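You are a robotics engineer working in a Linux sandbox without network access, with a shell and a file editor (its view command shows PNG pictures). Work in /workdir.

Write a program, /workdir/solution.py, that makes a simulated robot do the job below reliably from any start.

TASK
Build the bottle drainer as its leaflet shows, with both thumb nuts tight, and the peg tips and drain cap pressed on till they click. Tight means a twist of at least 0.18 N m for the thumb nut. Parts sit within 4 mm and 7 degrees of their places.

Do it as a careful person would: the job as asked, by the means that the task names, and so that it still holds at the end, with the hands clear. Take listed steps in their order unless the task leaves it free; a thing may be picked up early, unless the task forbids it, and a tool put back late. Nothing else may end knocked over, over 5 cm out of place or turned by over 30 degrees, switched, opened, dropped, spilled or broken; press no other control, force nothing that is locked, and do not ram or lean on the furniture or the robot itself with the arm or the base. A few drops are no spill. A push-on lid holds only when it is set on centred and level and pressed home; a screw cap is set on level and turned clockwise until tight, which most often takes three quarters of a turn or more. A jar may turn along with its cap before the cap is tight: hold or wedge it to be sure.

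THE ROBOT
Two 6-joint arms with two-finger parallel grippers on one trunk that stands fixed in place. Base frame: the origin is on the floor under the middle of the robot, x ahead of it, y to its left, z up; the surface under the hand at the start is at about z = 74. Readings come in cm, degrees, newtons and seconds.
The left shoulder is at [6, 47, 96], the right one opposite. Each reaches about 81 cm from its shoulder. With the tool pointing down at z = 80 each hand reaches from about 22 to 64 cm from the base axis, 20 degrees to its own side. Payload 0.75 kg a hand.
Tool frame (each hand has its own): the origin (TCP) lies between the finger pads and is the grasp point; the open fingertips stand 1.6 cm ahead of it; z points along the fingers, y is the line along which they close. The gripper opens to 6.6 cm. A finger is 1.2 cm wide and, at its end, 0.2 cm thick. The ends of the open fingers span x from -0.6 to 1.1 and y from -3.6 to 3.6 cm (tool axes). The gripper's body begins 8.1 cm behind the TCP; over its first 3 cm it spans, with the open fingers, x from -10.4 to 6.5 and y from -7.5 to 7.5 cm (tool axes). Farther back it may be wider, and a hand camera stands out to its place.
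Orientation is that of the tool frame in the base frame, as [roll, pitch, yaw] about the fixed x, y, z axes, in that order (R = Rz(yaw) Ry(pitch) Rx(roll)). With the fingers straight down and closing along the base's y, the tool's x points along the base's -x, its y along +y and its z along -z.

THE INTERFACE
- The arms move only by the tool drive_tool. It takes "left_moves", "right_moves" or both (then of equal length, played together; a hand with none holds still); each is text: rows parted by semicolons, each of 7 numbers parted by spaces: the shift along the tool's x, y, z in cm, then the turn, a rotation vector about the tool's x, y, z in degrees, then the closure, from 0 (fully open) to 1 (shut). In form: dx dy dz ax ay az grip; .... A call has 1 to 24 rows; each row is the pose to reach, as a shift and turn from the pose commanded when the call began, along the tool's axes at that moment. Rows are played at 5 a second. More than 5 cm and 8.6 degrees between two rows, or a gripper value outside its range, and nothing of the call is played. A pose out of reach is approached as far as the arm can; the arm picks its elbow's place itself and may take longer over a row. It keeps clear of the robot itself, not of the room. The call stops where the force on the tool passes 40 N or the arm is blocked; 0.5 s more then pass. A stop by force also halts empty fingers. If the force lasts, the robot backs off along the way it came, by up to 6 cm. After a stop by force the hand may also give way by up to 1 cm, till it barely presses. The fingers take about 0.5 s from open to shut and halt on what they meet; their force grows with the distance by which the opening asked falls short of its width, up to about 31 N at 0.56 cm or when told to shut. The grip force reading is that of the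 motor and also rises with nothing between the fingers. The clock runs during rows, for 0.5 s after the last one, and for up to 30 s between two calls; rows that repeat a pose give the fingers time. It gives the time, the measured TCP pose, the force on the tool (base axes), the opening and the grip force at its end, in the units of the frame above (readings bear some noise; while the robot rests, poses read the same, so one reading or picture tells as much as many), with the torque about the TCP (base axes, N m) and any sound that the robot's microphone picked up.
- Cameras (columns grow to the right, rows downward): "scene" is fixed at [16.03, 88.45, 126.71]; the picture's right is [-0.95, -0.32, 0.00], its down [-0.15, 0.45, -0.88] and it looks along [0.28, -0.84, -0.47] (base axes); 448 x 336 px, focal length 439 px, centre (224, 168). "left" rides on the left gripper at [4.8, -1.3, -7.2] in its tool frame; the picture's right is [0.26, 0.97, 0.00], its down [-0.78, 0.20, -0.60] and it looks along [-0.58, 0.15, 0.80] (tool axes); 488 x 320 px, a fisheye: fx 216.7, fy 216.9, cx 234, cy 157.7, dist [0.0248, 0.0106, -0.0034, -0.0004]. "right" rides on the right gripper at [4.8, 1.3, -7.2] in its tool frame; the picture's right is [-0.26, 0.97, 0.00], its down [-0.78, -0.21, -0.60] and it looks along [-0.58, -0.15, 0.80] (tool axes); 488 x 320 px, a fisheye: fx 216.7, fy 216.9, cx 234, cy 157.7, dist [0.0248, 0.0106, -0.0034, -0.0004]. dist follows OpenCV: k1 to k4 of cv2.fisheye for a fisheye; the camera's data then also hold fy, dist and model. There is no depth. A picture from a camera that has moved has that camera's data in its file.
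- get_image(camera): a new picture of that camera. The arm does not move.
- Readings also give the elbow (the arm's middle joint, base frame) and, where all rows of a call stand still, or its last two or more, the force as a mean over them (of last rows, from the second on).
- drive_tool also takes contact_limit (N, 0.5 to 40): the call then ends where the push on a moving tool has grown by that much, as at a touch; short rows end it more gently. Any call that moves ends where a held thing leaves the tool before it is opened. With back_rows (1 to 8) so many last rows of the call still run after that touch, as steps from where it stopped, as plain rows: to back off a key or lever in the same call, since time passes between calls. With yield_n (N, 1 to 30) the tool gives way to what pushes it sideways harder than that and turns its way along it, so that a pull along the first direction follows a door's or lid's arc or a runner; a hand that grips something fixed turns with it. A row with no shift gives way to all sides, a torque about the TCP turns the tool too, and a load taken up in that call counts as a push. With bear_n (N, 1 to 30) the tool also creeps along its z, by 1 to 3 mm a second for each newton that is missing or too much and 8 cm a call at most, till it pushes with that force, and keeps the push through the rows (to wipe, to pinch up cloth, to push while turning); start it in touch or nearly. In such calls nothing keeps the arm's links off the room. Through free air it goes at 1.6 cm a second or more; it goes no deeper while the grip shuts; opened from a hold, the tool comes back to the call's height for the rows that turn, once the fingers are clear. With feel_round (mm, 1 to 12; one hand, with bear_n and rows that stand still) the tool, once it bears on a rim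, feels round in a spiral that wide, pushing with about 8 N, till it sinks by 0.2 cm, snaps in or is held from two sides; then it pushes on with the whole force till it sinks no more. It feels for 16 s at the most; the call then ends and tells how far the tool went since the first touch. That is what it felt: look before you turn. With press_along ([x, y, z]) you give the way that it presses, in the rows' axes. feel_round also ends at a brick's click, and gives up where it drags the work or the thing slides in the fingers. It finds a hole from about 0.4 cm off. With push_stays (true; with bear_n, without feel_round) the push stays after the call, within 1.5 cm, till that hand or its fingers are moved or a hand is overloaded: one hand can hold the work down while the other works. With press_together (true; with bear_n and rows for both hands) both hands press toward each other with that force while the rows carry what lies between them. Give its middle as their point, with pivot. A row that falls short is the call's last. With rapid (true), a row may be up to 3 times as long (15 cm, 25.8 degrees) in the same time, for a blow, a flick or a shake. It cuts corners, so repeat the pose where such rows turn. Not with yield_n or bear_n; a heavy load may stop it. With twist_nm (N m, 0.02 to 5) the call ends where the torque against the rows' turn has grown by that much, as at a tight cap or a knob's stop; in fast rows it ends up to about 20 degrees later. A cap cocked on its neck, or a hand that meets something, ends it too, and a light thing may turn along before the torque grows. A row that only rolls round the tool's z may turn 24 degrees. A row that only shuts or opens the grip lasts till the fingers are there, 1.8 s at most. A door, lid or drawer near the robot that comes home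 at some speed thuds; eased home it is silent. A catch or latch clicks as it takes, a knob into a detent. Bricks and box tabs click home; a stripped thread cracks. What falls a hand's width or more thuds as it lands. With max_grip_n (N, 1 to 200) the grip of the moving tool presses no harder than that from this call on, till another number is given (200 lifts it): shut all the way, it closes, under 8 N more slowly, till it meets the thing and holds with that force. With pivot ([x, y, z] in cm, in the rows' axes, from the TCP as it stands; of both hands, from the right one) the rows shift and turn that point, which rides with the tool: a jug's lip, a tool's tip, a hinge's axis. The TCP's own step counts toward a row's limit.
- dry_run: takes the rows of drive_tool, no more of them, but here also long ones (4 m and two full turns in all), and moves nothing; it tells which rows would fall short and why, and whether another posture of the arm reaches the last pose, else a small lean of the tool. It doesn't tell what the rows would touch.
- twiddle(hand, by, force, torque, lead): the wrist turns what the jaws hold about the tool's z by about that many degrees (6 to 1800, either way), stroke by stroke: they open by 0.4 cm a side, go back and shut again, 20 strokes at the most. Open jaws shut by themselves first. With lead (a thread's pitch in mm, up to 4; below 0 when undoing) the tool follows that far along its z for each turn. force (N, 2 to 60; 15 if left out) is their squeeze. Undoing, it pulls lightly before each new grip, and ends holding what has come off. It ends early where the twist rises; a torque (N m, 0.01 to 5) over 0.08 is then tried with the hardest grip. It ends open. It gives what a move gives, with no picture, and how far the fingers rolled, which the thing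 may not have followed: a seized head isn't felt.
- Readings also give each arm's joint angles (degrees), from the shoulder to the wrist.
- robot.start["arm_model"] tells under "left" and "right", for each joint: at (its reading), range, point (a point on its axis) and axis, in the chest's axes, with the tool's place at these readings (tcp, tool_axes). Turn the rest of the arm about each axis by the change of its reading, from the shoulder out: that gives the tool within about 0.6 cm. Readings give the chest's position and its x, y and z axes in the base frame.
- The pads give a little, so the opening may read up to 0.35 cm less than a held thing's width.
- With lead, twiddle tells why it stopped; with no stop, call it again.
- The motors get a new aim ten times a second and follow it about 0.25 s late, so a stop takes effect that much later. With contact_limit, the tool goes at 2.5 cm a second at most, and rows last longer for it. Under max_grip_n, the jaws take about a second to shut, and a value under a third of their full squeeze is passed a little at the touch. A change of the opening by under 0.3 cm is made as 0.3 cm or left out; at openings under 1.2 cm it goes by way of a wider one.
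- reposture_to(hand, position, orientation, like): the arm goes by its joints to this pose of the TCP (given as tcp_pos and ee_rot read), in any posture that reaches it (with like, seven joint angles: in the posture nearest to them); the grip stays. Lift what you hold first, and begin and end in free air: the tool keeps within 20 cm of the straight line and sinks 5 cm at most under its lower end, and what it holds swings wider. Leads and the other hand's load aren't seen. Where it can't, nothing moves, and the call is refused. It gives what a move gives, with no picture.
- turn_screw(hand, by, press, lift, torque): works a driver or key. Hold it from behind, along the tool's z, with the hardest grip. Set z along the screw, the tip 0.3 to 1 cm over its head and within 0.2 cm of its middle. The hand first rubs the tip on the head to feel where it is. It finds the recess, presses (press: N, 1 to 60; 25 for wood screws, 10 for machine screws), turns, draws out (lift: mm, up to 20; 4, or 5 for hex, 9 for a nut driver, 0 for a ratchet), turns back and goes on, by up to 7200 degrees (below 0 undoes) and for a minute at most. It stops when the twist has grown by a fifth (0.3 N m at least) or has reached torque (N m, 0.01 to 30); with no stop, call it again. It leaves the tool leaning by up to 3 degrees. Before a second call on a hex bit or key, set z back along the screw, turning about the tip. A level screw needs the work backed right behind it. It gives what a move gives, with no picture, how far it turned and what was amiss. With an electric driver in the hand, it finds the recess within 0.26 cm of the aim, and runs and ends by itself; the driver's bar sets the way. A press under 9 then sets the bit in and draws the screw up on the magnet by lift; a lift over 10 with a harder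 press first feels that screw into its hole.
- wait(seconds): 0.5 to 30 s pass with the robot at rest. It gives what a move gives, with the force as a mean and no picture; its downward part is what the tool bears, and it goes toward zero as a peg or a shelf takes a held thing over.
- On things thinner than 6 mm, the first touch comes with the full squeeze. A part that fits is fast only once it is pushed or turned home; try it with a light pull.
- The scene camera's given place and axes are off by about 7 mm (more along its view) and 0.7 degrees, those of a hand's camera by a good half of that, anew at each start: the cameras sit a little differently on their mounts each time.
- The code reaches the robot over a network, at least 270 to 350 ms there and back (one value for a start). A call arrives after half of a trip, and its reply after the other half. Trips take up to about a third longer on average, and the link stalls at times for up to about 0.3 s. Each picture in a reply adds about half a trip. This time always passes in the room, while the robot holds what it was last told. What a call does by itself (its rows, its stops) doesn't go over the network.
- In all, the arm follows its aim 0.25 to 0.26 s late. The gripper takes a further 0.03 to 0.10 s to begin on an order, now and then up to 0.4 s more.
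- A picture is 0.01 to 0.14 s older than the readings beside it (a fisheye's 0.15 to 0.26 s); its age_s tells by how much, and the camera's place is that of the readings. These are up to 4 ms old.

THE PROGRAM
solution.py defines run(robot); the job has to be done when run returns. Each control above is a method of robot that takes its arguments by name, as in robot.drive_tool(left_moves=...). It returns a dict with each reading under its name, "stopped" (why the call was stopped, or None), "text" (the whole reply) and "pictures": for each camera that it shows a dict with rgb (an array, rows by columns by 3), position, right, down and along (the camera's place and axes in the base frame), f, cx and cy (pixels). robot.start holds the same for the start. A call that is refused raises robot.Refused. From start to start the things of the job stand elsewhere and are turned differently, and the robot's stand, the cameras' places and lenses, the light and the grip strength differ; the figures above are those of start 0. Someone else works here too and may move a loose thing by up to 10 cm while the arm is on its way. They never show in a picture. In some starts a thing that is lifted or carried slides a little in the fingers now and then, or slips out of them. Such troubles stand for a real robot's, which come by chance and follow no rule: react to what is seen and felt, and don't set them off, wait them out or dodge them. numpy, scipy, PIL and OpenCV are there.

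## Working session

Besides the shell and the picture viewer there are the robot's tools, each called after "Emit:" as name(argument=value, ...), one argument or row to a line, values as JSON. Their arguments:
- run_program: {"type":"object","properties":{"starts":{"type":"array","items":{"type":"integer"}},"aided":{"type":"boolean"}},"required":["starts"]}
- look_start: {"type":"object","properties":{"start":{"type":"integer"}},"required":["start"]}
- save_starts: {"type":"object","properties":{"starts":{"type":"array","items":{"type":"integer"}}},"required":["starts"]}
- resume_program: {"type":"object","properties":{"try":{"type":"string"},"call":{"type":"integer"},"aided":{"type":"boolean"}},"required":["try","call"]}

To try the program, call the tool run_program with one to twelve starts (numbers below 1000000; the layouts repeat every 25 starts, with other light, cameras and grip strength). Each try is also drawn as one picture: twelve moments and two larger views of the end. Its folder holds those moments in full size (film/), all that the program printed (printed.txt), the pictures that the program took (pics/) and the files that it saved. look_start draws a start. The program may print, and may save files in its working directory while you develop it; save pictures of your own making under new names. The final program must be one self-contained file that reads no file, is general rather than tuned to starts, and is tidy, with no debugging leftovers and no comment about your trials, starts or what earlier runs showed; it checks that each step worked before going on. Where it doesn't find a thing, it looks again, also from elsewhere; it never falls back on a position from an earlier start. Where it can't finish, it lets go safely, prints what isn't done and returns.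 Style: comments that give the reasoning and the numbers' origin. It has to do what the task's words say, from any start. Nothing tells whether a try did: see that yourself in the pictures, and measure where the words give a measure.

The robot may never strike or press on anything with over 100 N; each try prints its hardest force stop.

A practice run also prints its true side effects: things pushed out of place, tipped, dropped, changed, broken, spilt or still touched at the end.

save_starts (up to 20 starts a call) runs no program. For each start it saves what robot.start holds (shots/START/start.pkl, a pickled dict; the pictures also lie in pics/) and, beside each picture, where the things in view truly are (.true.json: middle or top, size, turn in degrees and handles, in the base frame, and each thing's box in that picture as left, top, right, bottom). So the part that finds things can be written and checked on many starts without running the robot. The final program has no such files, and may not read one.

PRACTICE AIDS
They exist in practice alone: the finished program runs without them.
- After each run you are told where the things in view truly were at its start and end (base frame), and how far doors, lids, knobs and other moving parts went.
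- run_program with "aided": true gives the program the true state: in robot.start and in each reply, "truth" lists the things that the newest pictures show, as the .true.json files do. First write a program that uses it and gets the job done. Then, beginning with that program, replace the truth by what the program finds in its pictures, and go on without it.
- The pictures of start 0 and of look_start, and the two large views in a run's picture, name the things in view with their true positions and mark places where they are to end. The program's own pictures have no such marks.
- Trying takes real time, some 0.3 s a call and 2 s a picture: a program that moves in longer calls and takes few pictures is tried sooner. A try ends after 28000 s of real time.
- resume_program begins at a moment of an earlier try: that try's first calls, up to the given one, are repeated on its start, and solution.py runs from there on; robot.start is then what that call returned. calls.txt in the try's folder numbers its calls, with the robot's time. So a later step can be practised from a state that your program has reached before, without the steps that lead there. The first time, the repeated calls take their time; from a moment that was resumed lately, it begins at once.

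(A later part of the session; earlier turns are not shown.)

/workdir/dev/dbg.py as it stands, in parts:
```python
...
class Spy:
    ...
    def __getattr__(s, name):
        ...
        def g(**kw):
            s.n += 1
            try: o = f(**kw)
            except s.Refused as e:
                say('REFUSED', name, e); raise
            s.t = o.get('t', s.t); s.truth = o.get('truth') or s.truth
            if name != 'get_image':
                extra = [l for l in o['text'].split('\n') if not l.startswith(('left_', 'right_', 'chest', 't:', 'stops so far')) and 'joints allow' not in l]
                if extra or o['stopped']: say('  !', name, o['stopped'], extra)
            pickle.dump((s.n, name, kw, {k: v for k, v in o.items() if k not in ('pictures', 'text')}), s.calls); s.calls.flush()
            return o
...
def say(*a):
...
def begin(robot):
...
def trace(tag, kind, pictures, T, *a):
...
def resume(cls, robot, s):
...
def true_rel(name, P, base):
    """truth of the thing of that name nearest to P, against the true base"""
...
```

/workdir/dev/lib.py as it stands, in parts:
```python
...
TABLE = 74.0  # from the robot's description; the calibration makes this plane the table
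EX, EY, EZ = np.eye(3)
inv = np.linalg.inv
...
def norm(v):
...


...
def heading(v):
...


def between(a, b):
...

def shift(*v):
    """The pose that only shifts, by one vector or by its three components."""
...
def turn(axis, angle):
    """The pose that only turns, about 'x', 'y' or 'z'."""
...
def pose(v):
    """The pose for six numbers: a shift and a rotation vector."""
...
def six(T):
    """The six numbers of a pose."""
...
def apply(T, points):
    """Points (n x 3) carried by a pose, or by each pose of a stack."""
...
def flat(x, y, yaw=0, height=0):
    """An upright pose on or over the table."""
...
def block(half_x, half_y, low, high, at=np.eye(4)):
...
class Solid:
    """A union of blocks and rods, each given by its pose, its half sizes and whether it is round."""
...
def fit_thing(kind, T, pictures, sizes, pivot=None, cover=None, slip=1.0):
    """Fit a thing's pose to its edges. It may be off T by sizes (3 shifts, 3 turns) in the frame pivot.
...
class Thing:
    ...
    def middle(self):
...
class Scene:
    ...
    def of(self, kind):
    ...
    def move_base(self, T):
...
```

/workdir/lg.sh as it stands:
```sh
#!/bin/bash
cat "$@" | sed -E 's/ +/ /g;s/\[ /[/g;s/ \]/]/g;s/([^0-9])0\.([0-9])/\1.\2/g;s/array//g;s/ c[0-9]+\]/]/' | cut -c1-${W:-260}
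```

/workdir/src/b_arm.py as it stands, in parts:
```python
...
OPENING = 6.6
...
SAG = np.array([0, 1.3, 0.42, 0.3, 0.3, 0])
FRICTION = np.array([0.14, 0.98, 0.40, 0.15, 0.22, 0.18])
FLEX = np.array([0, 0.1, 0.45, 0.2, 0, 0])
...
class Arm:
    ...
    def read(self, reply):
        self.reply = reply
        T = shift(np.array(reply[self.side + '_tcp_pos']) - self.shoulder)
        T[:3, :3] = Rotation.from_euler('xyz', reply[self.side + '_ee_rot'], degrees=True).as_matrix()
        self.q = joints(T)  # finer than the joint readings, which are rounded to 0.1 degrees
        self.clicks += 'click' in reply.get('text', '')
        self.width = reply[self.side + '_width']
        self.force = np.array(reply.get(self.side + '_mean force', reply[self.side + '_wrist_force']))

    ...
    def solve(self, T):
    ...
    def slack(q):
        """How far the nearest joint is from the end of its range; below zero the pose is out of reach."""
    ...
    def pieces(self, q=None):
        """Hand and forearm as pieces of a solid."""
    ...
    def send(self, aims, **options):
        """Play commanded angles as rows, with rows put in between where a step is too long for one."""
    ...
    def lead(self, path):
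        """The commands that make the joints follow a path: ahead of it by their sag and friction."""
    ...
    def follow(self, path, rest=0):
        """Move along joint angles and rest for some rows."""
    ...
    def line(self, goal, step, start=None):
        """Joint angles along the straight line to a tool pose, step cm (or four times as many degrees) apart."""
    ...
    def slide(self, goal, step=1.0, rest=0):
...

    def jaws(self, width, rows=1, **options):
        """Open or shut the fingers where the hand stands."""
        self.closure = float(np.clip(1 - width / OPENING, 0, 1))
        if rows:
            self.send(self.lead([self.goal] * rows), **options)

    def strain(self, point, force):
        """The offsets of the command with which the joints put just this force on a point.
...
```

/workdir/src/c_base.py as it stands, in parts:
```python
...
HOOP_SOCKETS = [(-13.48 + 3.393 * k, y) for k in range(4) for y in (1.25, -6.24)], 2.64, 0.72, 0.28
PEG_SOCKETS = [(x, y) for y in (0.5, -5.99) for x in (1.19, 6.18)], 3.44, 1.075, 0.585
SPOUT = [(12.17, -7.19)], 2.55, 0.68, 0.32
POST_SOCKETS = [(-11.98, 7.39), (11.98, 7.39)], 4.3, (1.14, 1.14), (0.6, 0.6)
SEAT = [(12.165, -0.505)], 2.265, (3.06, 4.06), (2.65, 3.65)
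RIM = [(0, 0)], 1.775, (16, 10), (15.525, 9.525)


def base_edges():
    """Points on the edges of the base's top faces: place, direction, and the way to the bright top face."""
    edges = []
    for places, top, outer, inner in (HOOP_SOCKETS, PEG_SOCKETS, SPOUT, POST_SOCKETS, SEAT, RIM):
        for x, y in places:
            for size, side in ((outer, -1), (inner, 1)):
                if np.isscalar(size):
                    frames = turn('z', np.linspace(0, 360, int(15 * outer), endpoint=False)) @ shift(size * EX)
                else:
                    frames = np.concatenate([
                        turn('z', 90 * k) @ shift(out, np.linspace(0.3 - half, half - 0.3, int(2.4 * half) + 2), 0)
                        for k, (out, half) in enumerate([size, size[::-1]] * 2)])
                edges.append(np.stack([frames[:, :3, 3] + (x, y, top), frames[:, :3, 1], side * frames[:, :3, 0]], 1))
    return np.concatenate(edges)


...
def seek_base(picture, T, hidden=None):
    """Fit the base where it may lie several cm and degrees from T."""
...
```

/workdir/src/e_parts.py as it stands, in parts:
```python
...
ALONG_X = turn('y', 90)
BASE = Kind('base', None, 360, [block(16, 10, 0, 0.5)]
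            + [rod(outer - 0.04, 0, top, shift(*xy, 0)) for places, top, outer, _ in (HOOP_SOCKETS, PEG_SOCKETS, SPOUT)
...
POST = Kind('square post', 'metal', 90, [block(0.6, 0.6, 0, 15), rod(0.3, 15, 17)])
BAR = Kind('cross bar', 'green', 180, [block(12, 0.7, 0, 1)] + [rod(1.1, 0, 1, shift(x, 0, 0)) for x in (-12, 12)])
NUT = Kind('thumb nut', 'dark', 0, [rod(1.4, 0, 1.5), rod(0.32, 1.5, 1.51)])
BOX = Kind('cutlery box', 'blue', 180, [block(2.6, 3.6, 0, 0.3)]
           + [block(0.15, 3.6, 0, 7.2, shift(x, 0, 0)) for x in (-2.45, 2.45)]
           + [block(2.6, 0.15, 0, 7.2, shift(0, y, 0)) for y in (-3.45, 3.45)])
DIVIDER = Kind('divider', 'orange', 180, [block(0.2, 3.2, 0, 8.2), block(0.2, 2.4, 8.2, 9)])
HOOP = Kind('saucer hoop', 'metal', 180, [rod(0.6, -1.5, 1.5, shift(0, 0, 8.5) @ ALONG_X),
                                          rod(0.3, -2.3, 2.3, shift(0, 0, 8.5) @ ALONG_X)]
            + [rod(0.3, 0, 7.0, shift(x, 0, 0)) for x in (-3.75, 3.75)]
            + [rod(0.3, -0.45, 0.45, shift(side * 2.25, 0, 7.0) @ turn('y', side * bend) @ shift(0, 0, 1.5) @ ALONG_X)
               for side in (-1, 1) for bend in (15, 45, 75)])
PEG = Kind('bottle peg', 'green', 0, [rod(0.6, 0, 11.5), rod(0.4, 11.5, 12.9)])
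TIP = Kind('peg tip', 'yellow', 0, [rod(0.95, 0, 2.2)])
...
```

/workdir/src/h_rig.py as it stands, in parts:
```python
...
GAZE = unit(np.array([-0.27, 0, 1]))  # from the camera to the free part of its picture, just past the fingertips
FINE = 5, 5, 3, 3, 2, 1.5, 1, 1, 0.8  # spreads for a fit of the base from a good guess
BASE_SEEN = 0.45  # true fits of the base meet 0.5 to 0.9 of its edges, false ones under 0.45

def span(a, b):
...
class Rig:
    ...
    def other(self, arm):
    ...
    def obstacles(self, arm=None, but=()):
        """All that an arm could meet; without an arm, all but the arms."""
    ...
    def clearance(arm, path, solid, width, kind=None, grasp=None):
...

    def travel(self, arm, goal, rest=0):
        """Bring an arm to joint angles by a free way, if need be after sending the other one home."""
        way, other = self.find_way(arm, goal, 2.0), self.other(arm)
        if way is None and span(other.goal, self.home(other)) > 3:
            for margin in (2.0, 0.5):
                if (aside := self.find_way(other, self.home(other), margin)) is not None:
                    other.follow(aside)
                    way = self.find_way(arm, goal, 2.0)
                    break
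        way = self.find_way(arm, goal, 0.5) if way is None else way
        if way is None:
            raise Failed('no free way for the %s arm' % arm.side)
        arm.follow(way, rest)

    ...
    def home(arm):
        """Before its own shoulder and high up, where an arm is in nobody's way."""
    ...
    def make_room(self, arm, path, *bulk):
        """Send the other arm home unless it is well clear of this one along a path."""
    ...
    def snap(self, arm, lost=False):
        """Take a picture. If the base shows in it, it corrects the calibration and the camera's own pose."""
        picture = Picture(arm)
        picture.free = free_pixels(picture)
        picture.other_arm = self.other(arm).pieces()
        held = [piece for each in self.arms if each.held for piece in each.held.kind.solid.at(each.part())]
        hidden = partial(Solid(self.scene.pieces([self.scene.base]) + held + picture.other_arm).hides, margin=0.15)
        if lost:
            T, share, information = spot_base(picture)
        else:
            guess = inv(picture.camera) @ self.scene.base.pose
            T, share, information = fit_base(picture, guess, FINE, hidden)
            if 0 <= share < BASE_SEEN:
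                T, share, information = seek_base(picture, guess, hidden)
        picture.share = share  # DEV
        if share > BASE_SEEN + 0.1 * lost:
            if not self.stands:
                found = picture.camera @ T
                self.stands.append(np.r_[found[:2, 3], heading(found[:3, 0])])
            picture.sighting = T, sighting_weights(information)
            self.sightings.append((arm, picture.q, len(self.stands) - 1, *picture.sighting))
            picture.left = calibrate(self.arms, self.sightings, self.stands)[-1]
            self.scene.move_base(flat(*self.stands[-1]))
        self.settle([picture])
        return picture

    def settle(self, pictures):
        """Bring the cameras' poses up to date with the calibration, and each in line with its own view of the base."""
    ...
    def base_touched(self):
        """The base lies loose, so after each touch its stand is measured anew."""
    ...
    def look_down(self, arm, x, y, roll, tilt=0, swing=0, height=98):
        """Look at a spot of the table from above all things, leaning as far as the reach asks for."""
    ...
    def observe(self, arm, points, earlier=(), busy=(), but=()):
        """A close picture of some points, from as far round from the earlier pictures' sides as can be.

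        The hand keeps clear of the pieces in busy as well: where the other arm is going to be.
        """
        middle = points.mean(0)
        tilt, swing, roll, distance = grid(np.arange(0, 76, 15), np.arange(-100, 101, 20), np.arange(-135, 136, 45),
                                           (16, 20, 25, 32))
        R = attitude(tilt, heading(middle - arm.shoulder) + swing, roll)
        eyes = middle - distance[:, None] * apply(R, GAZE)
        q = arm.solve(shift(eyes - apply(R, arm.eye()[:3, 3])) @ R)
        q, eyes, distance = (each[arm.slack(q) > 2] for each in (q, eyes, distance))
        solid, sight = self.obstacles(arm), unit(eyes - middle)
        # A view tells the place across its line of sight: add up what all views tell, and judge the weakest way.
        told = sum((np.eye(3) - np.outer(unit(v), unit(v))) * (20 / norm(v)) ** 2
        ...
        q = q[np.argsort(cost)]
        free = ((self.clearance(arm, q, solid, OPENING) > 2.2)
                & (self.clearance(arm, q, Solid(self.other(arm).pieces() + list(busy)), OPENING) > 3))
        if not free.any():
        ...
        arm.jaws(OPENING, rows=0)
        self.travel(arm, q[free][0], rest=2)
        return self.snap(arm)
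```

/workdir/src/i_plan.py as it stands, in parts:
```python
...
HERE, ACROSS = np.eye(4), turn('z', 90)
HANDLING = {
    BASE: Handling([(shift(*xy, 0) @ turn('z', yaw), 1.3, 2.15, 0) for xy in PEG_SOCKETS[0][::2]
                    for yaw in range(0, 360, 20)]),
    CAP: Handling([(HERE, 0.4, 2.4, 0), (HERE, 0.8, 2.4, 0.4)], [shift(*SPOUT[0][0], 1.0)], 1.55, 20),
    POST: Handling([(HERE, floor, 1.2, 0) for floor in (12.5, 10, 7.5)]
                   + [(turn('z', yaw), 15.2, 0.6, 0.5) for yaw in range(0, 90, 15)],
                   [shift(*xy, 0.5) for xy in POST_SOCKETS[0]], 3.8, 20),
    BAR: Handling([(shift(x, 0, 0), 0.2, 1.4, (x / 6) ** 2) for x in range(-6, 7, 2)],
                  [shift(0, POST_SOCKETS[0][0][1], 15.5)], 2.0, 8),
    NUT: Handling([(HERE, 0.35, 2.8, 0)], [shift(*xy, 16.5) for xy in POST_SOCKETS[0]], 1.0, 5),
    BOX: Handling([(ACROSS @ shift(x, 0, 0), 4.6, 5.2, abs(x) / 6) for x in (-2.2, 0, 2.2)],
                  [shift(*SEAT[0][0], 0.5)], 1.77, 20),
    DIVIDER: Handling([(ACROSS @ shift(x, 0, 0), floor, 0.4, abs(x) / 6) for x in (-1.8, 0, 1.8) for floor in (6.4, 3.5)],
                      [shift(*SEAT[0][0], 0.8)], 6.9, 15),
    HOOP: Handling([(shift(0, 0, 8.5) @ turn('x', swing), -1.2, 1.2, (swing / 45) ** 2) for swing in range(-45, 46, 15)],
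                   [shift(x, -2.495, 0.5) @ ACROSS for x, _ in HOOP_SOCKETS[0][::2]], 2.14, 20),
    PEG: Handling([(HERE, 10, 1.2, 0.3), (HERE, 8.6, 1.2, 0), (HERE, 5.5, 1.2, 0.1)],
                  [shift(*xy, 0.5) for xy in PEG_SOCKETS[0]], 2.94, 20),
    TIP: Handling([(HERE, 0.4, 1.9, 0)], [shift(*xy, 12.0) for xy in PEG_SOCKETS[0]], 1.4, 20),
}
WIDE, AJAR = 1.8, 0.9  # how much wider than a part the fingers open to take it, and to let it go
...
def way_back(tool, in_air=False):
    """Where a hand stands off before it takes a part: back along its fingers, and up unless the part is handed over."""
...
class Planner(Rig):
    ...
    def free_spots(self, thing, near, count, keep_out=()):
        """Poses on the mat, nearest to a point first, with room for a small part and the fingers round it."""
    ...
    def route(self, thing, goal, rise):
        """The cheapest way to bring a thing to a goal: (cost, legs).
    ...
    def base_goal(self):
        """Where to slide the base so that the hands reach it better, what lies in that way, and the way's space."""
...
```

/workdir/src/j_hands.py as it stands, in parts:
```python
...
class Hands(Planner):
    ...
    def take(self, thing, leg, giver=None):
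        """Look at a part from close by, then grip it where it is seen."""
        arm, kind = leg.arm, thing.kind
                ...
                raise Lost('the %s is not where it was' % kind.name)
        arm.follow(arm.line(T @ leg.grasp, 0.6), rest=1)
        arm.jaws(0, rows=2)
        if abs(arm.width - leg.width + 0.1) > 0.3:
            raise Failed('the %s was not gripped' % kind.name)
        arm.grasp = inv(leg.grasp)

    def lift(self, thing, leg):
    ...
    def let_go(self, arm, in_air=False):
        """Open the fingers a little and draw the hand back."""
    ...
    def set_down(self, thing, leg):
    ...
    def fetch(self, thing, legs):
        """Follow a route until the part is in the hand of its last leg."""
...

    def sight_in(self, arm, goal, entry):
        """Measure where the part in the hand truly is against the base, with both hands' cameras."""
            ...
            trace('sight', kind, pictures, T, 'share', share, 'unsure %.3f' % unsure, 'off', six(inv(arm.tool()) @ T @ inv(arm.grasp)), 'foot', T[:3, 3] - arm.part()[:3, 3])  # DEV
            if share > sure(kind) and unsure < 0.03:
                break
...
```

```bash
cd /workdir && python - <<'E'
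s=open('src/i_plan.py').read()
for a,b in (("[shift(*SPOUT[0][0], 1.0)], 1.55, 20)","[shift(*SPOUT[0][0], 1.4)], 1.25, 14)"),("(HERE, 0.8, 2.4, 0.4)]","(HERE, 0.8, 2.4, 0.4)]"),
 ("[shift(*xy, 0.5) for xy in POST_SOCKETS[0]], 3.8, 20)","[shift(*xy, FLOOR) for xy in POST_SOCKETS[0]], 3.4, 8)"),("15.5)], 2.0, 8)","FLOOR + 15)], 2.0, 4)"),("16.5) for","FLOOR + 16) for"),
 ("0.5)], 1.77, 20)","FLOOR)], 1.3, 8)"),("0.8)], 6.9, 15)","FLOOR + 0.35)], 6.85, 6)"),("-1.2, 1.2, (swing","-0.6, 1.2, (swing"),("-2.495, 0.5)","-2.495, FLOOR)"),("2.14, 20)","1.7, 6)"),
 ("[shift(*xy, 0.5) for xy in PEG_SOCKETS[0]], 2.94, 20)","[shift(*xy, FLOOR) for xy in PEG_SOCKETS[0]], 2.5, 8)"),("12.0) for xy in PEG_SOCKETS[0]], 1.4, 20)","FLOOR + 11.5) for xy in PEG_SOCKETS[0]], 1.4, 14)")):
    assert a in s,a; s=s.replace(a,b)
open('src/i_plan.py','w').write(s)
s=open('src/c_base.py').read()
s=s.replace("RIM = [(0, 0)], 1.775, (16, 10), (15.525, 9.525)\n","RIM = [(0, 0)], 1.775, (16, 10), (15.525, 9.525)\nFLOOR = 1.0  # of the tray and of every socket\n").replace("in (HOOP_SOCKETS, PEG_SOCKETS, SPOUT, POST_SOCKETS, SEAT, RIM)","in (HOOP_SOCKETS, PEG_SOCKETS, POST_SOCKETS, SEAT, RIM)")
open('src/c_base.py','w').write(s)
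s=open('src/e_parts.py').read().replace("block(16, 10, 0, 0.5)","block(16, 10, 0, FLOOR)"); open('src/e_parts.py','w').write(s)
s=open('src/b_arm.py').read()
s=s.replace("self.clicks += 'click' in reply.get('text', '')","self.clicks += any(sound in line for line in reply.get('text', '').split('\\n') if line.startswith('heard')\n                           for sound in ('snap', 'click'))")
s=s.replace("[0.14, 0.98, 0.40, 0.15, 0.22, 0.18]","[0.14, 1.08, 0.38, 0.1, 0.22, 0.2]")
s=s.replace('''    def jaws(self''','''    def creep(self, goal, step, point=(0, 0, 0)):
        """Slide on in free air, allowing for how far a point of the tool is now off where it should be."""
        miss = apply(self.tool(self.goal), point) - apply(self.tool(), point)
        self.slide(shift(np.clip(miss * (0.6, 0.6, 1), -0.5, 0.5)) @ goal, step, rest=1)  # sideways, part of it is jitter

    def jaws(self''')
open('src/b_arm.py','w').write(s)
s=open('src/h_rig.py').read()
s=s.replace("def travel(self, arm, goal, rest=0):","def travel(self, arm, goal, rest=0, alone=False):").replace("if way is None and span(","if way is None and not alone and not other.held and span(")
s=s.replace("(16, 20, 25, 32))","(20, 25, 32, 42))").replace("each[arm.slack(q) > 2] for","each[(arm.slack(q) > 2) & (eyes[:, 2] > TABLE + 14)] for").replace("self.travel(arm, q[free][0], rest=2)","self.travel(arm, q[free][0], rest=2, alone=True)").replace("solid, OPENING) > 2.2)","solid, OPENING) > 3)")
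s=s.replace("FINE = 5, 5, 3, 3, 2, 1.5, 1, 1, 0.8","FINE = 3, 3, 2, 1.5, 1, 0.8")
s=s.replace('''            if 0 <= share < BASE_SEEN:
                T, share, information = seek_base(picture, guess, hidden)
''','''            if 0 <= share < BASE_FOUND and (sought := seek_base(picture, guess, hidden))[1] > max(share + 0.1, BASE_FOUND):
                T, share, information = sought
''').replace("if share > BASE_SEEN + 0.1 * lost:","if share > (BASE_FOUND + 0.05 if lost else 0.3):").replace("BASE_SEEN = 0.45 ","BASE_FOUND = 0.5 ")
open('src/h_rig.py','w').write(s)
s=open('src/j_hands.py').read()
s=s.replace('''        arm.follow(arm.line(T @ leg.grasp, 0.6), rest=1)
''','''        tool = T @ leg.grasp
        arm.slide(shift(0.5 * (way_back(tool, giver) - tool)[:3, 3]) @ tool, 0.7)
        arm.creep(tool, 0.5)
''').replace("        arm.grasp = inv(leg.grasp)\n","""        arm.grasp = shift((inv(arm.tool()) @ tool)[:3, 3] * (1, 0, 1)) @ inv(leg.grasp)  # the fingers centre it
        say('gripped', arm.width, six(inv(arm.tool()) @ tool))  # DEV
""").replace("unsure < 0.03","unsure < 0.1")
s=s.replace('''    def sight_in(''','''    def slide_base(self):
        """Draw the base nearer by one of its sockets, after moving small parts out of its way."""
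        goal, in_the_way, space = self.base_goal()
        base = self.scene.base
        if norm(goal[:3, 3] - base.pose[:3, 3]) < 1:
            return
        for thing in in_the_way:
            routes = [self.route(thing, spot, 2) for spot in self.free_spots(thing, thing.pose[:3, 3], 3, space)]
            self.set_down(thing, self.fetch(thing, min(routes, key=lambda route: route[0], default=(0, []))[1]))
        leg, = self.route(base, goal, 3)[1]
        self.take(base, leg)
        self.make_room(leg.arm, leg.arm.line(goal @ leg.grasp, 2), leg.width)
        leg.arm.slide(goal @ leg.grasp, 0.4)
        self.base_touched()
        moved = leg.arm.tool() @ leg.arm.grasp
        self.stands[-1] = np.r_[moved[:2, 3], heading(moved[:3, 0])]
        self.scene.move_base(flat(*self.stands[-1]))
        leg.arm.follow([leg.arm.q])
        self.let_go(leg.arm)
        for roll in (60, -60):
            self.look_down(leg.arm, *moved[:2, 3], roll)
            self.snap(leg.arm)
        say('slid', goal[:2, 3], moved[:2, 3], heading(moved[:3, 0]), self.stands[-2:])  # DEV

    def sight_in(''')
open('src/j_hands.py','w').write(s)
E
cat > dev/e5.py <<'E'
import traceback
def d(legs): return '+'.join('%s%.0f'%(a.side[0].upper(),between((T@G)[:3,2],-EZ))+('s' if w==.6 else '') for a,G,w,_,T in legs)
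def insert(J,thing,leg,mode):
    arm,kind=leg.arm,thing.kind; h=HANDLING[kind]; sc=J.scene; place=inv(sc.base.pose)@leg.end
    def tool(z): return shift(z*EZ)@sc.base.pose@place@inv(arm.grasp)
    J.make_room(arm,arm.solve(np.array([tool(0),tool(h.entry+1)])),leg.width+AJAR,kind,arm.grasp)
    J.travel(arm,arm.solve(tool(h.entry+2))); arm.slide(tool(h.entry+1),.4,rest=2)
    J.sight_in(arm,leg.end,h.entry)
    def Z(): return apply(inv(sc.base.pose@place),arm.part()[:3,3])[2]
    def log(tag): say('   ',tag,six(inv(sc.base.pose@place)@arm.part())[:3],'F',arm.force.round())
    foot=arm.grasp[:3,3]; arm.creep(tool(h.entry+.5),.2,foot); arm.creep(tool(h.entry+.15),.15,foot); log('over')
    arm.creep(tool(.5 if kind is NUT else 0),.2,foot); log('in')
    arm.follow([arm.solve(tool(Z()-.1))+arm.strain(arm.part()[:3,3],-h.push*EZ)],rest=2); log('push')
    if kind is NUT:
        z=Z(); total=0; G=inv(arm.grasp); solid=J.obstacles(arm,[thing]); arm.held=None; J.travel(J.other(arm),J.home(J.other(arm))); solid=J.obstacles(arm,[thing])
        def at(z,a): return arm.solve(shift(z*EZ)@sc.base.pose@place@turn('z',a)@G)
        A=np.arange(-330,331,6.); q=at(.3,A); ok=(arm.slack(q)>1)&(J.clearance(arm,q,solid,3.9)>.05); bad=A[~ok]
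        lo,hi=bad[bad<0].max(initial=-330)+6,bad[bad>0].min(initial=330)-6; say('range',lo,hi); a=0; stops=0
        for k in range(22):
            A=np.arange(a,lo-1,-6.); q0=arm.tool(); got=0
            for part in np.array_split(A,len(A)//24+1):
                ok=arm.send(arm.lead(at(z-.15,part)),twist_nm=mode); got+=(-heading((arm.tool()@inv(q0))[:3,0])+30)%360-30; q0=arm.tool()
                if not ok: break
            total+=got; say('stroke',k,'%.0f %.0f'%(got,total),six(inv(sc.base.pose@place)@arm.part())[:3],arm.force,arm.reply[arm.side+'_wrist_torque'],arm.width)
            z=max(Z(),0); arm.jaws(3.8,2); p=J.snap(arm); say('   true',true_rel('nut',arm.tool()[:3,3],sc.base.pose)); trace('nut',NUT,[p],arm.part())
            stops+=not ok
            if stops>=3: break
            arm.follow(at(z+.2,np.arange(a-got,hi+1,8.))); arm.slide(arm.tool(at(z,hi)),.2); a=hi; arm.jaws(0,2)
    arm.follow([arm.solve(tool(Z()+.05))] if kind is not NUT else [arm.goal],rest=1)
    if mode=='pull':
        arm.slide(tool(.6),.15,rest=1); log('pulled'); J.snap(arm); say(true_rel(kind.name,arm.part()[:3,3],sc.base.pose)); arm.slide(tool(-.2),.15,rest=1); log('back')
    J.let_go(arm); thing.place=place; J.base_touched(); sc.move_base(sc.base.pose)
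    arm.follow([arm.goal],rest=1); pics=[J.snap(arm),J.snap(J.other(arm))]; J.settle(pics)
    T,share,_=fit_thing(kind,thing.pose,pics,(.1,.1,.5,2,2,1),cover=Solid(sc.pieces([thing])),slip=.3)
    trace('done',kind,pics,T,'share',share,six(inv(thing.pose)@T),'true',true_rel(kind.name,thing.middle(),sc.base.pose))
def run(robot):
    robot,start=begin(robot); t0=time.time(); J=resume(Hands,robot,start); sc=J.scene
    try:
        if start in (9,13,0): J.slide_base()
        for kind,mode in {6:[(HOOP,'pull'),(HOOP,0),(PEG,'pull'),(TIP,0),(POST,'pull')],11:[(HOOP,0),(HOOP,0),(HOOP,0),(PEG,0),(TIP,0)],3:[(BOX,0),(DIVIDER,0)]}.get(start,[(POST,0),(POST,0),(BAR,0),(NUT,.25),(NUT,.25)]):
            h=HANDLING[kind]; pl=h.places[len([t for t in sc.of(kind) if t.place is not None])]
            (c,legs),t=min(((J.route(t,sc.base.pose@pl,h.entry+2),t) for t in sc.of(kind) if t.place is None),key=lambda r:r[0][0])
            say('=====',kind.name,d(legs),c); leg=J.fetch(t,legs); insert(J,t,leg,mode)
    except Exception: say(traceback.format_exc()[-500:])
    print('T %.0f cpu %.0f'%(time.time()-t0,time.process_time()))
E
sed -i "s/if extra or o\['stopped'\]: say('  !', name, o\['stopped'\], extra)/if extra: say('  !', [l.replace('; the commanded pose is now the measured one', ' (reset)') for l in extra])/" dev/dbg.py
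python build.py e5
```

```text
(no output)
```

Emit:
run_program(
  starts=[3,6,9,11,13],
  aided=true,
)

```text
start 3: the program ran to its end; ended at 21 s after 9 calls; force stops 0; side effects: none; picture: runs/011_start3/film.png
truly, at the start (base frame, cm): drainer base middle [63.2, -6.3, 76.2], turned -85.0 degrees; saucer hoop middle [61.8, 28.2, 78.9], turned 19.0 degrees; bottle peg middle [47.7, -31.6, 80.8], turned -78.0 degrees; saucer hoop middle [63.2, 24.3, 78.9], turned 19.0 degrees; bottle peg middle [49.0, -37.5, 80.8], turned -78.0 degrees; saucer hoop middle [64.5, 20.3, 78.9], turned 19.0 degrees; bottle peg middle [53.6, -30.3, 80.8], turned -78.0 degrees; saucer hoop middle [66.3, 15.3, 78.9], turned 19.0 degrees; bottle peg middle [54.9, -36.2, 80.8], turned -78.0 degrees; square post middle [59.4, -29.1, 82.9], turned -78.0 degrees; square post middle [60.7, -34.9, 82.9], turned -78.0 degrees; cross bar middle [37.0, 2.1, 74.5], turned -84.0 degrees; cutlery box middle [46.8, 17.3, 77.6], turned 36.0 degrees; cutlery divider middle [44.1, 26.7, 79.0], turned -90.0 degrees; peg tip middle [38.1, 19.0, 75.1], turned -118.0 degrees; peg tip middle [37.2, -22.8, 75.1], turned 60.0 degrees
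truly, at the end (base frame, cm): drainer base middle [63.2, -6.3, 76.2], turned -85.0 degrees; saucer hoop middle [61.8, 28.2, 78.9], turned 19.0 degrees; bottle peg middle [47.7, -31.6, 80.8], turned -78.0 degrees; saucer hoop middle [63.2, 24.3, 78.9], turned 19.0 degrees; bottle peg middle [49.0, -37.5, 80.8], turned -78.0 degrees; saucer hoop middle [64.5, 20.3, 78.9], turned 19.0 degrees; bottle peg middle [53.6, -30.3, 80.8], turned -78.0 degrees; saucer hoop middle [66.3, 15.3, 78.9], turned 19.0 degrees; bottle peg middle [54.9, -36.2, 80.8], turned -78.0 degrees; square post middle [59.4, -29.1, 82.9], turned -78.0 degrees; square post middle [60.7, -34.9, 82.9], turned -78.0 degrees; cross bar middle [37.0, 2.1, 74.5], turned -84.0 degrees; cutlery box middle [45.5, 17.4, 77.6], turned 40.0 degrees; cutlery divider middle [44.1, 26.7, 79.0], turned -90.0 degrees; peg tip middle [38.1, 19.0, 75.1], turned -118.0 degrees; peg tip middle [37.2, -22.8, 75.1], turned 60.0 degrees
T 24 cpu 1

start 6: the program ran to its end; ended at 253 s after 127 calls; force stops 0; side effects: none; picture: runs/011_start6/film.png
truly, at the start (base frame, cm): drainer base middle [49.3, 13.8, 76.2], turned -88.0 degrees; saucer hoop middle [57.9, 49.6, 78.9], turned 3.0 degrees; bottle peg middle [44.2, -10.4, 80.8], turned -88.0 degrees; saucer hoop middle [58.1, 45.4, 78.9], turned 3.0 degrees; bottle peg middle [44.4, -16.4, 80.8], turned -88.0 degrees; saucer hoop middle [58.3, 41.2, 78.9], turned 3.0 degrees; bottle peg middle [50.2, -10.1, 80.8], turned -88.0 degrees; saucer hoop middle [58.6, 35.9, 78.9], turned 3.0 degrees; bottle peg middle [50.4, -16.1, 80.8], turned -88.0 degrees; square post middle [56.2, -9.9, 82.9], turned -88.0 degrees; square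 post middle [56.4, -15.9, 82.9], turned -88.0 degrees; cross bar middle [25.3, 9.5, 74.5], turned -86.0 degrees; cutlery box middle [38.3, 37.3, 77.6], turned -71.0 degrees; cutlery divider middle [39.0, 47.5, 79.0], turned -107.0 degrees; peg tip middle [27.3, 47.6, 75.1], turned -139.0 degrees; peg tip middle [29.0, 38.6, 75.1], turned 0.0 degrees
truly, at the end (base frame, cm): drainer base middle [49.3, 13.8, 76.2], turned -88.0 degrees; saucer hoop middle [46.5, 24.1, 79.5], turned 2.0 degrees; bottle peg middle [49.8, 12.6, 81.4], turned -14.0 degrees; saucer hoop middle [58.0, 45.4, 78.9], turned 3.0 degrees; bottle peg middle [44.4, -16.3, 80.8], turned -88.0 degrees; saucer hoop middle [58.2, 41.2, 78.9], turned 3.0 degrees; bottle peg middle [50.1, -10.1, 80.8], turned -88.0 degrees; saucer hoop middle [46.4, 26.9, 79.5], turned 2.0 degrees; bottle peg middle [50.4, -16.1, 80.8], turned -88.0 degrees; square post middle [56.3, 26.0, 83.5], turned 1.0 degrees; square post middle [56.3, -15.9, 82.9], turned -88.0 degrees; cross bar middle [25.3, 9.5, 74.5], turned -86.0 degrees; cutlery box middle [38.3, 37.3, 77.6], turned -71.0 degrees; cutlery divider middle [39.0, 47.5, 79.0], turned -107.0 degrees; peg tip middle [63.0, 27.2, 75.1], turned -24.0 degrees; peg tip middle [49.8, 12.6, 87.9], turned -138.0 degrees
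T 404 cpu 20

start 9: the program ran to its end; ended at 1114 s after 461 calls; force stops 0; side effects: none; picture: runs/011_start9/film.png
truly, at the start (base frame, cm): drainer base middle [48.3, -0.7, 76.2], turned -89.0 degrees; saucer hoop middle [58.0, 35.4, 78.9], turned -2.0 degrees; bottle peg middle [43.6, -23.4, 80.8], turned -110.0 degrees; saucer hoop middle [57.8, 31.2, 78.9], turned -2.0 degrees; bottle peg middle [41.6, -29.1, 80.8], turned -110.0 degrees; saucer hoop middle [57.7, 27.0, 78.9], turned -2.0 degrees; bottle peg middle [49.3, -25.4, 80.8], turned -110.0 degrees; saucer hoop middle [57.4, 21.7, 78.9], turned -2.0 degrees; bottle peg middle [47.3, -31.1, 80.8], turned -110.0 degrees; square post middle [54.9, -27.5, 82.9], turned -110.0 degrees; square post middle [52.9, -33.1, 82.9], turned -110.0 degrees; cross bar middle [28.2, -6.4, 74.5], turned 99.0 degrees; cutlery box middle [39.4, 22.8, 77.6], turned -39.0 degrees; cutlery divider middle [44.2, 33.0, 79.0], turned -72.0 degrees; peg tip middle [31.8, 11.5, 75.1], turned -8.0 degrees; peg tip middle [29.6, 21.1, 75.1], turned -169.0 degrees
truly, at the end (base frame, cm): drainer base middle [44.0, -0.5, 76.2], turned -89.0 degrees; saucer hoop middle [58.0, 35.4, 78.9], turned -2.0 degrees; bottle peg middle [43.6, -23.4, 80.8], turned -110.0 degrees; saucer hoop middle [57.8, 31.2, 78.9], turned -2.0 degrees; bottle peg middle [41.6, -29.1, 80.8], turned -110.0 degrees; saucer hoop middle [57.7, 27.0, 78.9], turned -2.0 degrees; bottle peg middle [49.2, -25.5, 80.8], turned -110.0 degrees; saucer hoop middle [57.4, 21.7, 78.9], turned -2.0 degrees; bottle peg middle [47.2, -31.1, 80.8], turned -110.0 degrees; square post middle [51.3, 11.5, 83.5], turned -2.0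 degrees; square post middle [51.5, -12.5, 83.5], turned -89.0 degrees; cross bar middle [51.4, -0.5, 90.5], turned 91.0 degrees; cutlery box middle [39.4, 22.8, 77.6], turned -39.0 degrees; cutlery divider middle [44.2, 33.0, 79.0], turned -72.0 degrees; peg tip middle [28.1, 11.5, 75.1], turned -160.0 degrees; peg tip middle [29.6, 21.1, 75.1], turned -169.0 degrees
T 1523 cpu 11

start 11: the program ran to its end; ended at 229 s after 116 calls; force stops 0; side effects: none; picture: runs/011_start11/film.png
truly, at the start (base frame, cm): drainer base middle [52.3, 13.2, 76.2], turned -85.0 degrees; saucer hoop middle [55.1, 48.0, 78.9], turned -4.0 degrees; bottle peg middle [46.4, -8.7, 80.8], turned -106.0 degrees; saucer hoop middle [54.8, 43.9, 78.9], turned -4.0 degrees; bottle peg middle [44.7, -14.5, 80.8], turned -106.0 degrees; saucer hoop middle [54.6, 39.7, 78.9], turned -4.0 degrees; bottle peg middle [52.2, -10.4, 80.8], turned -106.0 degrees; saucer hoop middle [54.2, 34.4, 78.9], turned -4.0 degrees; bottle peg middle [50.5, -16.2, 80.8], turned -106.0 degrees; square post middle [57.9, -12.1, 82.9], turned -106.0 degrees; square post middle [56.3, -17.9, 82.9], turned -106.0 degrees; cross bar middle [24.9, 6.9, 74.5], turned 92.0 degrees; cutlery box middle [32.7, 33.8, 77.6], turned -151.0 degrees; cutlery divider middle [38.1, 43.8, 79.0], turned -124.0 degrees; peg tip middle [30.4, 12.2, 75.1], turned -135.0 degrees; peg tip middle [35.5, 0.8, 75.1], turned 154.0 degrees
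truly, at the end (base frame, cm): drainer base middle [52.3, 13.2, 76.2], turned -85.0 degrees; saucer hoop middle [49.1, 23.0, 79.5], turned 4.0 degrees; bottle peg middle [52.9, 12.0, 81.4], turned -43.0 degrees; saucer hoop middle [49.3, 19.6, 79.5], turned 4.0 degrees; bottle peg middle [44.7, -14.4, 80.8], turned -106.0 degrees; saucer hoop middle [54.3, 39.8, 78.9], turned -4.0 degrees; bottle peg middle [52.2, -10.3, 80.8], turned -107.0 degrees; saucer hoop middle [48.8, 26.3, 79.5], turned 5.0 degrees; bottle peg middle [50.5, -16.1, 80.8], turned -107.0 degrees; square post middle [57.9, -12.1, 82.9], turned -107.0 degrees; square post middle [56.2, -17.8, 82.9], turned -107.0 degrees; cross bar middle [24.9, 6.9, 74.5], turned 92.0 degrees; cutlery box middle [32.7, 33.8, 77.6], turned -151.0 degrees; cutlery divider middle [38.1, 43.8, 79.0], turned -124.0 degrees; peg tip middle [30.4, 12.2, 75.1], turned -135.0 degrees; peg tip middle [35.5, 0.8, 75.1], turned 154.0 degrees
T 351 cpu 7

start 13: the program ran to its end; ended at 311 s after 132 calls; force stops 0; side effects: none; picture: runs/011_start13/film.png
truly, at the start (base frame, cm): drainer base middle [52.1, 7.8, 76.2], turned -90.0 degrees; saucer hoop middle [51.7, 44.9, 78.9], turned 2.0 degrees; bottle peg middle [43.4, -17.8, 80.8], turned -77.0 degrees; saucer hoop middle [51.9, 40.7, 78.9], turned 2.0 degrees; bottle peg middle [44.7, -23.7, 80.8], turned -77.0 degrees; saucer hoop middle [52.0, 36.5, 78.9], turned 2.0 degrees; bottle peg middle [49.2, -16.5, 80.8], turned -77.0 degrees; saucer hoop middle [52.2, 31.2, 78.9], turned 2.0 degrees; bottle peg middle [50.5, -22.4, 80.8], turned -77.0 degrees; square post middle [55.1, -15.2, 82.9], turned -77.0 degrees; square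 post middle [56.4, -21.1, 82.9], turned -77.0 degrees; cross bar middle [28.9, 8.3, 74.5], turned -91.0 degrees; cutlery box middle [34.3, 28.4, 77.6], turned 66.0 degrees; cutlery divider middle [37.7, 37.6, 79.0], turned -68.0 degrees; peg tip middle [26.1, 26.6, 75.1], turned 110.0 degrees; peg tip middle [30.1, 38.5, 75.1], turned 174.0 degrees
truly, at the end (base frame, cm): drainer base middle [44.5, 5.8, 76.2], turned -91.0 degrees; saucer hoop middle [51.7, 44.9, 78.9], turned 2.0 degrees; bottle peg middle [43.4, -17.8, 80.8], turned -77.0 degrees; saucer hoop middle [51.9, 40.7, 78.9], turned 2.0 degrees; bottle peg middle [44.7, -23.7, 80.8], turned -77.0 degrees; saucer hoop middle [52.0, 36.5, 78.9], turned 2.0 degrees; bottle peg middle [49.2, -16.5, 80.8], turned -77.0 degrees; saucer hoop middle [52.2, 31.2, 78.9], turned 2.0 degrees; bottle peg middle [50.5, -22.4, 80.8], turned -77.0 degrees; square post middle [52.1, 17.6, 83.5], turned -1.0 degrees; square post middle [51.6, -6.4, 83.5], turned -91.0 degrees; cross bar middle [51.9, 5.7, 90.5], turned 89.0 degrees; cutlery box middle [34.3, 28.4, 77.6], turned 66.0 degrees; cutlery divider middle [37.7, 37.6, 79.0], turned -68.0 degrees; peg tip middle [26.1, 26.6, 75.1], turned 110.0 degrees; peg tip middle [30.1, 38.5, 75.1], turned 174.0 degrees
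T 433 cpu 24
```

```bash
cd /workdir && for s in 6 3; do W=200 ./lg.sh runs/011_start$s/out.txt | cut -d']' -f2- | grep -v 'gripped'; done
```

```text
 ===== saucer hoop L8 .48
 #1 take saucer hoop base [-100] share .85 off [-.02 .05 -.01 .38 -.21 .02]
 #2 sight saucer hoop base [72, 69] share .69 unsure .055 off [-.04 .04 .18 -.75 .5 -.45] foot [-.03 .15 -.17]
 over [.08 .02 1.71] F [1. -0. 5.]
 in [-0. -.02 -.02] F [3. -1. 5.]
 push [-.05 .1 -.26] F [3. -1. 12.]
 pulled [.01 -.07 .48] F [0. 1. -9.]
 (([-13.5, -2.4, 6.3]), 89.0, 1, [75.7, 84.9])
 back [.05 -.02 -.2] F [2. -1. 7.]
 #3 done saucer hoop base [69, 64] share .71 [.04 .07 -.09 4.85 -.84 -.24] true (([-13.2 , -2.43, 5.5]), 90.0, 5, [74.9, 84.1])
 ===== saucer hoop L0 .74
 #4 take saucer hoop base [-100] share .73 off [-.08 .03 -0. .64 .51 -.3]
 #5 sight saucer hoop base [66, 67] share .74 unsure .059 off [.12 .05 .32 -.04 .21 -.66] foot [-.16 .05 -.32]
 over [-.06 .03 1.85] F [3. -1. 4.]
 in [.04 .01 .08] F [1. -2. 4.]
 push [-.07 .24 -.46] F [7. -5. 11.]
 #6 done saucer hoop base [63, 64] share .68 [-.04 .1 -.2 -2.29 1.39 .17] true (([-10.39, -2.43, 5.5]), 90.0, 3, [75.0, 84.1])
 ===== bottle peg L38 1.47
 #7 take bottle peg base [-100] share .53 off [.04 .02 -0. .08 -.05 -0.]
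 #8 sight bottle peg base [54, 57] share .63 unsure .088 off [-.01 -.02 .25 -.04 .62 .11] foot [.04 .01 -.19]
 over [-.05 -.06 2.61] F [1. -3. 4.]
 in [.07 -.01 .18] F [0. -2. 7.]
 push [.23 .06 .12] F [4. -5. 14.]
 pulled [.15 .1 .44] F [4. -4. -7.]
 (([1.12, .46, 7.7]), 74.0, 1, [75.3, 88.2])
 back [.23 .01 .2] F [1. -3. 9.]
 #9 done bottle peg base [45, 59] share .68 [.02 -.04 .16 -.11 .58 -0.] true (([1.22, .46, 7.4]), 74.0, 0, [75.0, 87.9])
 ===== peg tip L8 1.06
 #10 take peg tip base [53] share .68 off [-.05 -.01 -0. 0. 0. 0.]
 #11 sight peg tip base [70, -100] share .46 unsure .049 off [-.09 .01 -.07 .02 -1.8 0.] foot [.11 -.1 .08]
 over [.01 .04 1.43] F [5. -3. 4.]
 in [.16 .02 .72] F [6. -4. 10.]
 ! ['heard: snap']
 push [-.18 -.02 .04] F [7. -5. 18.]
 #12 done peg tip base [71, -100] share .49 [.08 0. -.15 .05 -1.25 -0.] true (([-25.53, -19.37, 1.1]), 88.0, 0, [74.0, 76.2])
 ===== square post L60s 4.07
 #13 take square post base [-100] share .58 off [.04 -.02 -0. -.14 .34 -.11]
 #14 sight square post base [-100, 65] share .76 unsure .105 off [.39 .01 .07 .74 -.33 .24] foot [-.01 -.07 -.37]
 #15 sight square post base [-100, 65, 64] share .75 unsure .092 off [.41 0. .01 .9 -.39 .33] foot [-.04 -.09 -.36]
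 over [-.07 -.01 3.53] F [-2. -2. 3.]
 in [-.05 .03 .01] F [1. -2. 4.]
 push [.13 .16 -.09] F [5. -5. 13.]
 pulled [-.14 .06 .33] F [-0. 1. -8.]
 (([-12.04, 7.45, 9.9]), 89.0, 0, [75.4, 92.4])
 back [-.04 -.02 -.08] F [-5. 4. 6.]
 #16 done square post base [-100, 61] share .75 [.01 -.04 -.04 .82 -.59 -.51] true (([-11.98, 7.37, 9.5]), 89.0, 0, [75.0, 92.0])
 ===== cutlery box L23+R45 5.81
 #1 take cutlery box base [-100] share .67 off [0. 0. .03 0. 0. .17]
 ! ['stopped in row 6 (left hand): the held thing left the tool (reset)']
 ~~~~~~~~~^^^^^^^^^^^^^^^^^^^^^^^^^^^^^^^^^^^^^^^^^^^^^^^^^^^^^^^
 File "/workdir/dev/lib.py", line 282, in slide
 self.follow(self.line(goal, step), rest)
 ~~~~~~~~~~~^^^^^^^^^^^^^^^^^^^^^^^^^^^^^
 File "/workdir/dev/lib.py", line 272, in follow
 or 'out of reach'))
lib.Failed: the left arm was stopped: stopped in row 6 (left hand): the held thing left the tool; the commanded pose is now the measured one
```

```bash
cd /workdir && ls && wc -l src/*.py dev/*.py && cat lg.sh build.py
```

```text
build.py
dev
lg.sh
mont.py
o0
o1
pics
runs
shots
solution.py
src
start0
t1.py
t10.py
t11.py
t2.py
t3.py
t4.py
t5.py
t6.py
t7.py
t8.py
t9.py
tt.py
v
    94 src/a_geom.py
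   208 src/b_arm.py
   209 src/c_base.py
   110 src/d_shapes.py
    37 src/e_parts.py
   139 src/f_see.py
   151 src/g_scene.py
   201 src/h_rig.py
   175 src/i_plan.py
   120 src/j_hands.py
    74 dev/b0.py
   108 dev/dbg.py
    66 dev/e1.py
    49 dev/e2.py
    13 dev/e3.py
    35 dev/e4.py
    45 dev/e5.py
    71 dev/k0.py
  1574 dev/lib.py
    25 dev/v0.py
  3504 total
#!/bin/bash
cat "$@" | sed -E 's/ +/ /g;s/\[ /[/g;s/ \]/]/g;s/([^0-9])0\.([0-9])/\1.\2/g;s/array//g;s/ c[0-9]+\]/]/' | cut -c1-${W:-260}
import glob,sys
src='\n\n'.join(open(f).read() for f in sorted(glob.glob('/workdir/src/*.py')))
open('/workdir/dev/lib.py','w').write("import os\nos.environ['OPENBLAS_NUM_THREADS']='1'\n"+src+'\n\n'+open('/workdir/dev/dbg.py').read())
if len(sys.argv)>1:
    open('/workdir/solution.py','w').write(src if sys.argv[1]=='final' else "import sys; sys.path.insert(0,'/workdir/dev')\nfrom lib import *\nimport lib\n"+open('/workdir/dev/'+sys.argv[1]+'.py').read())
```

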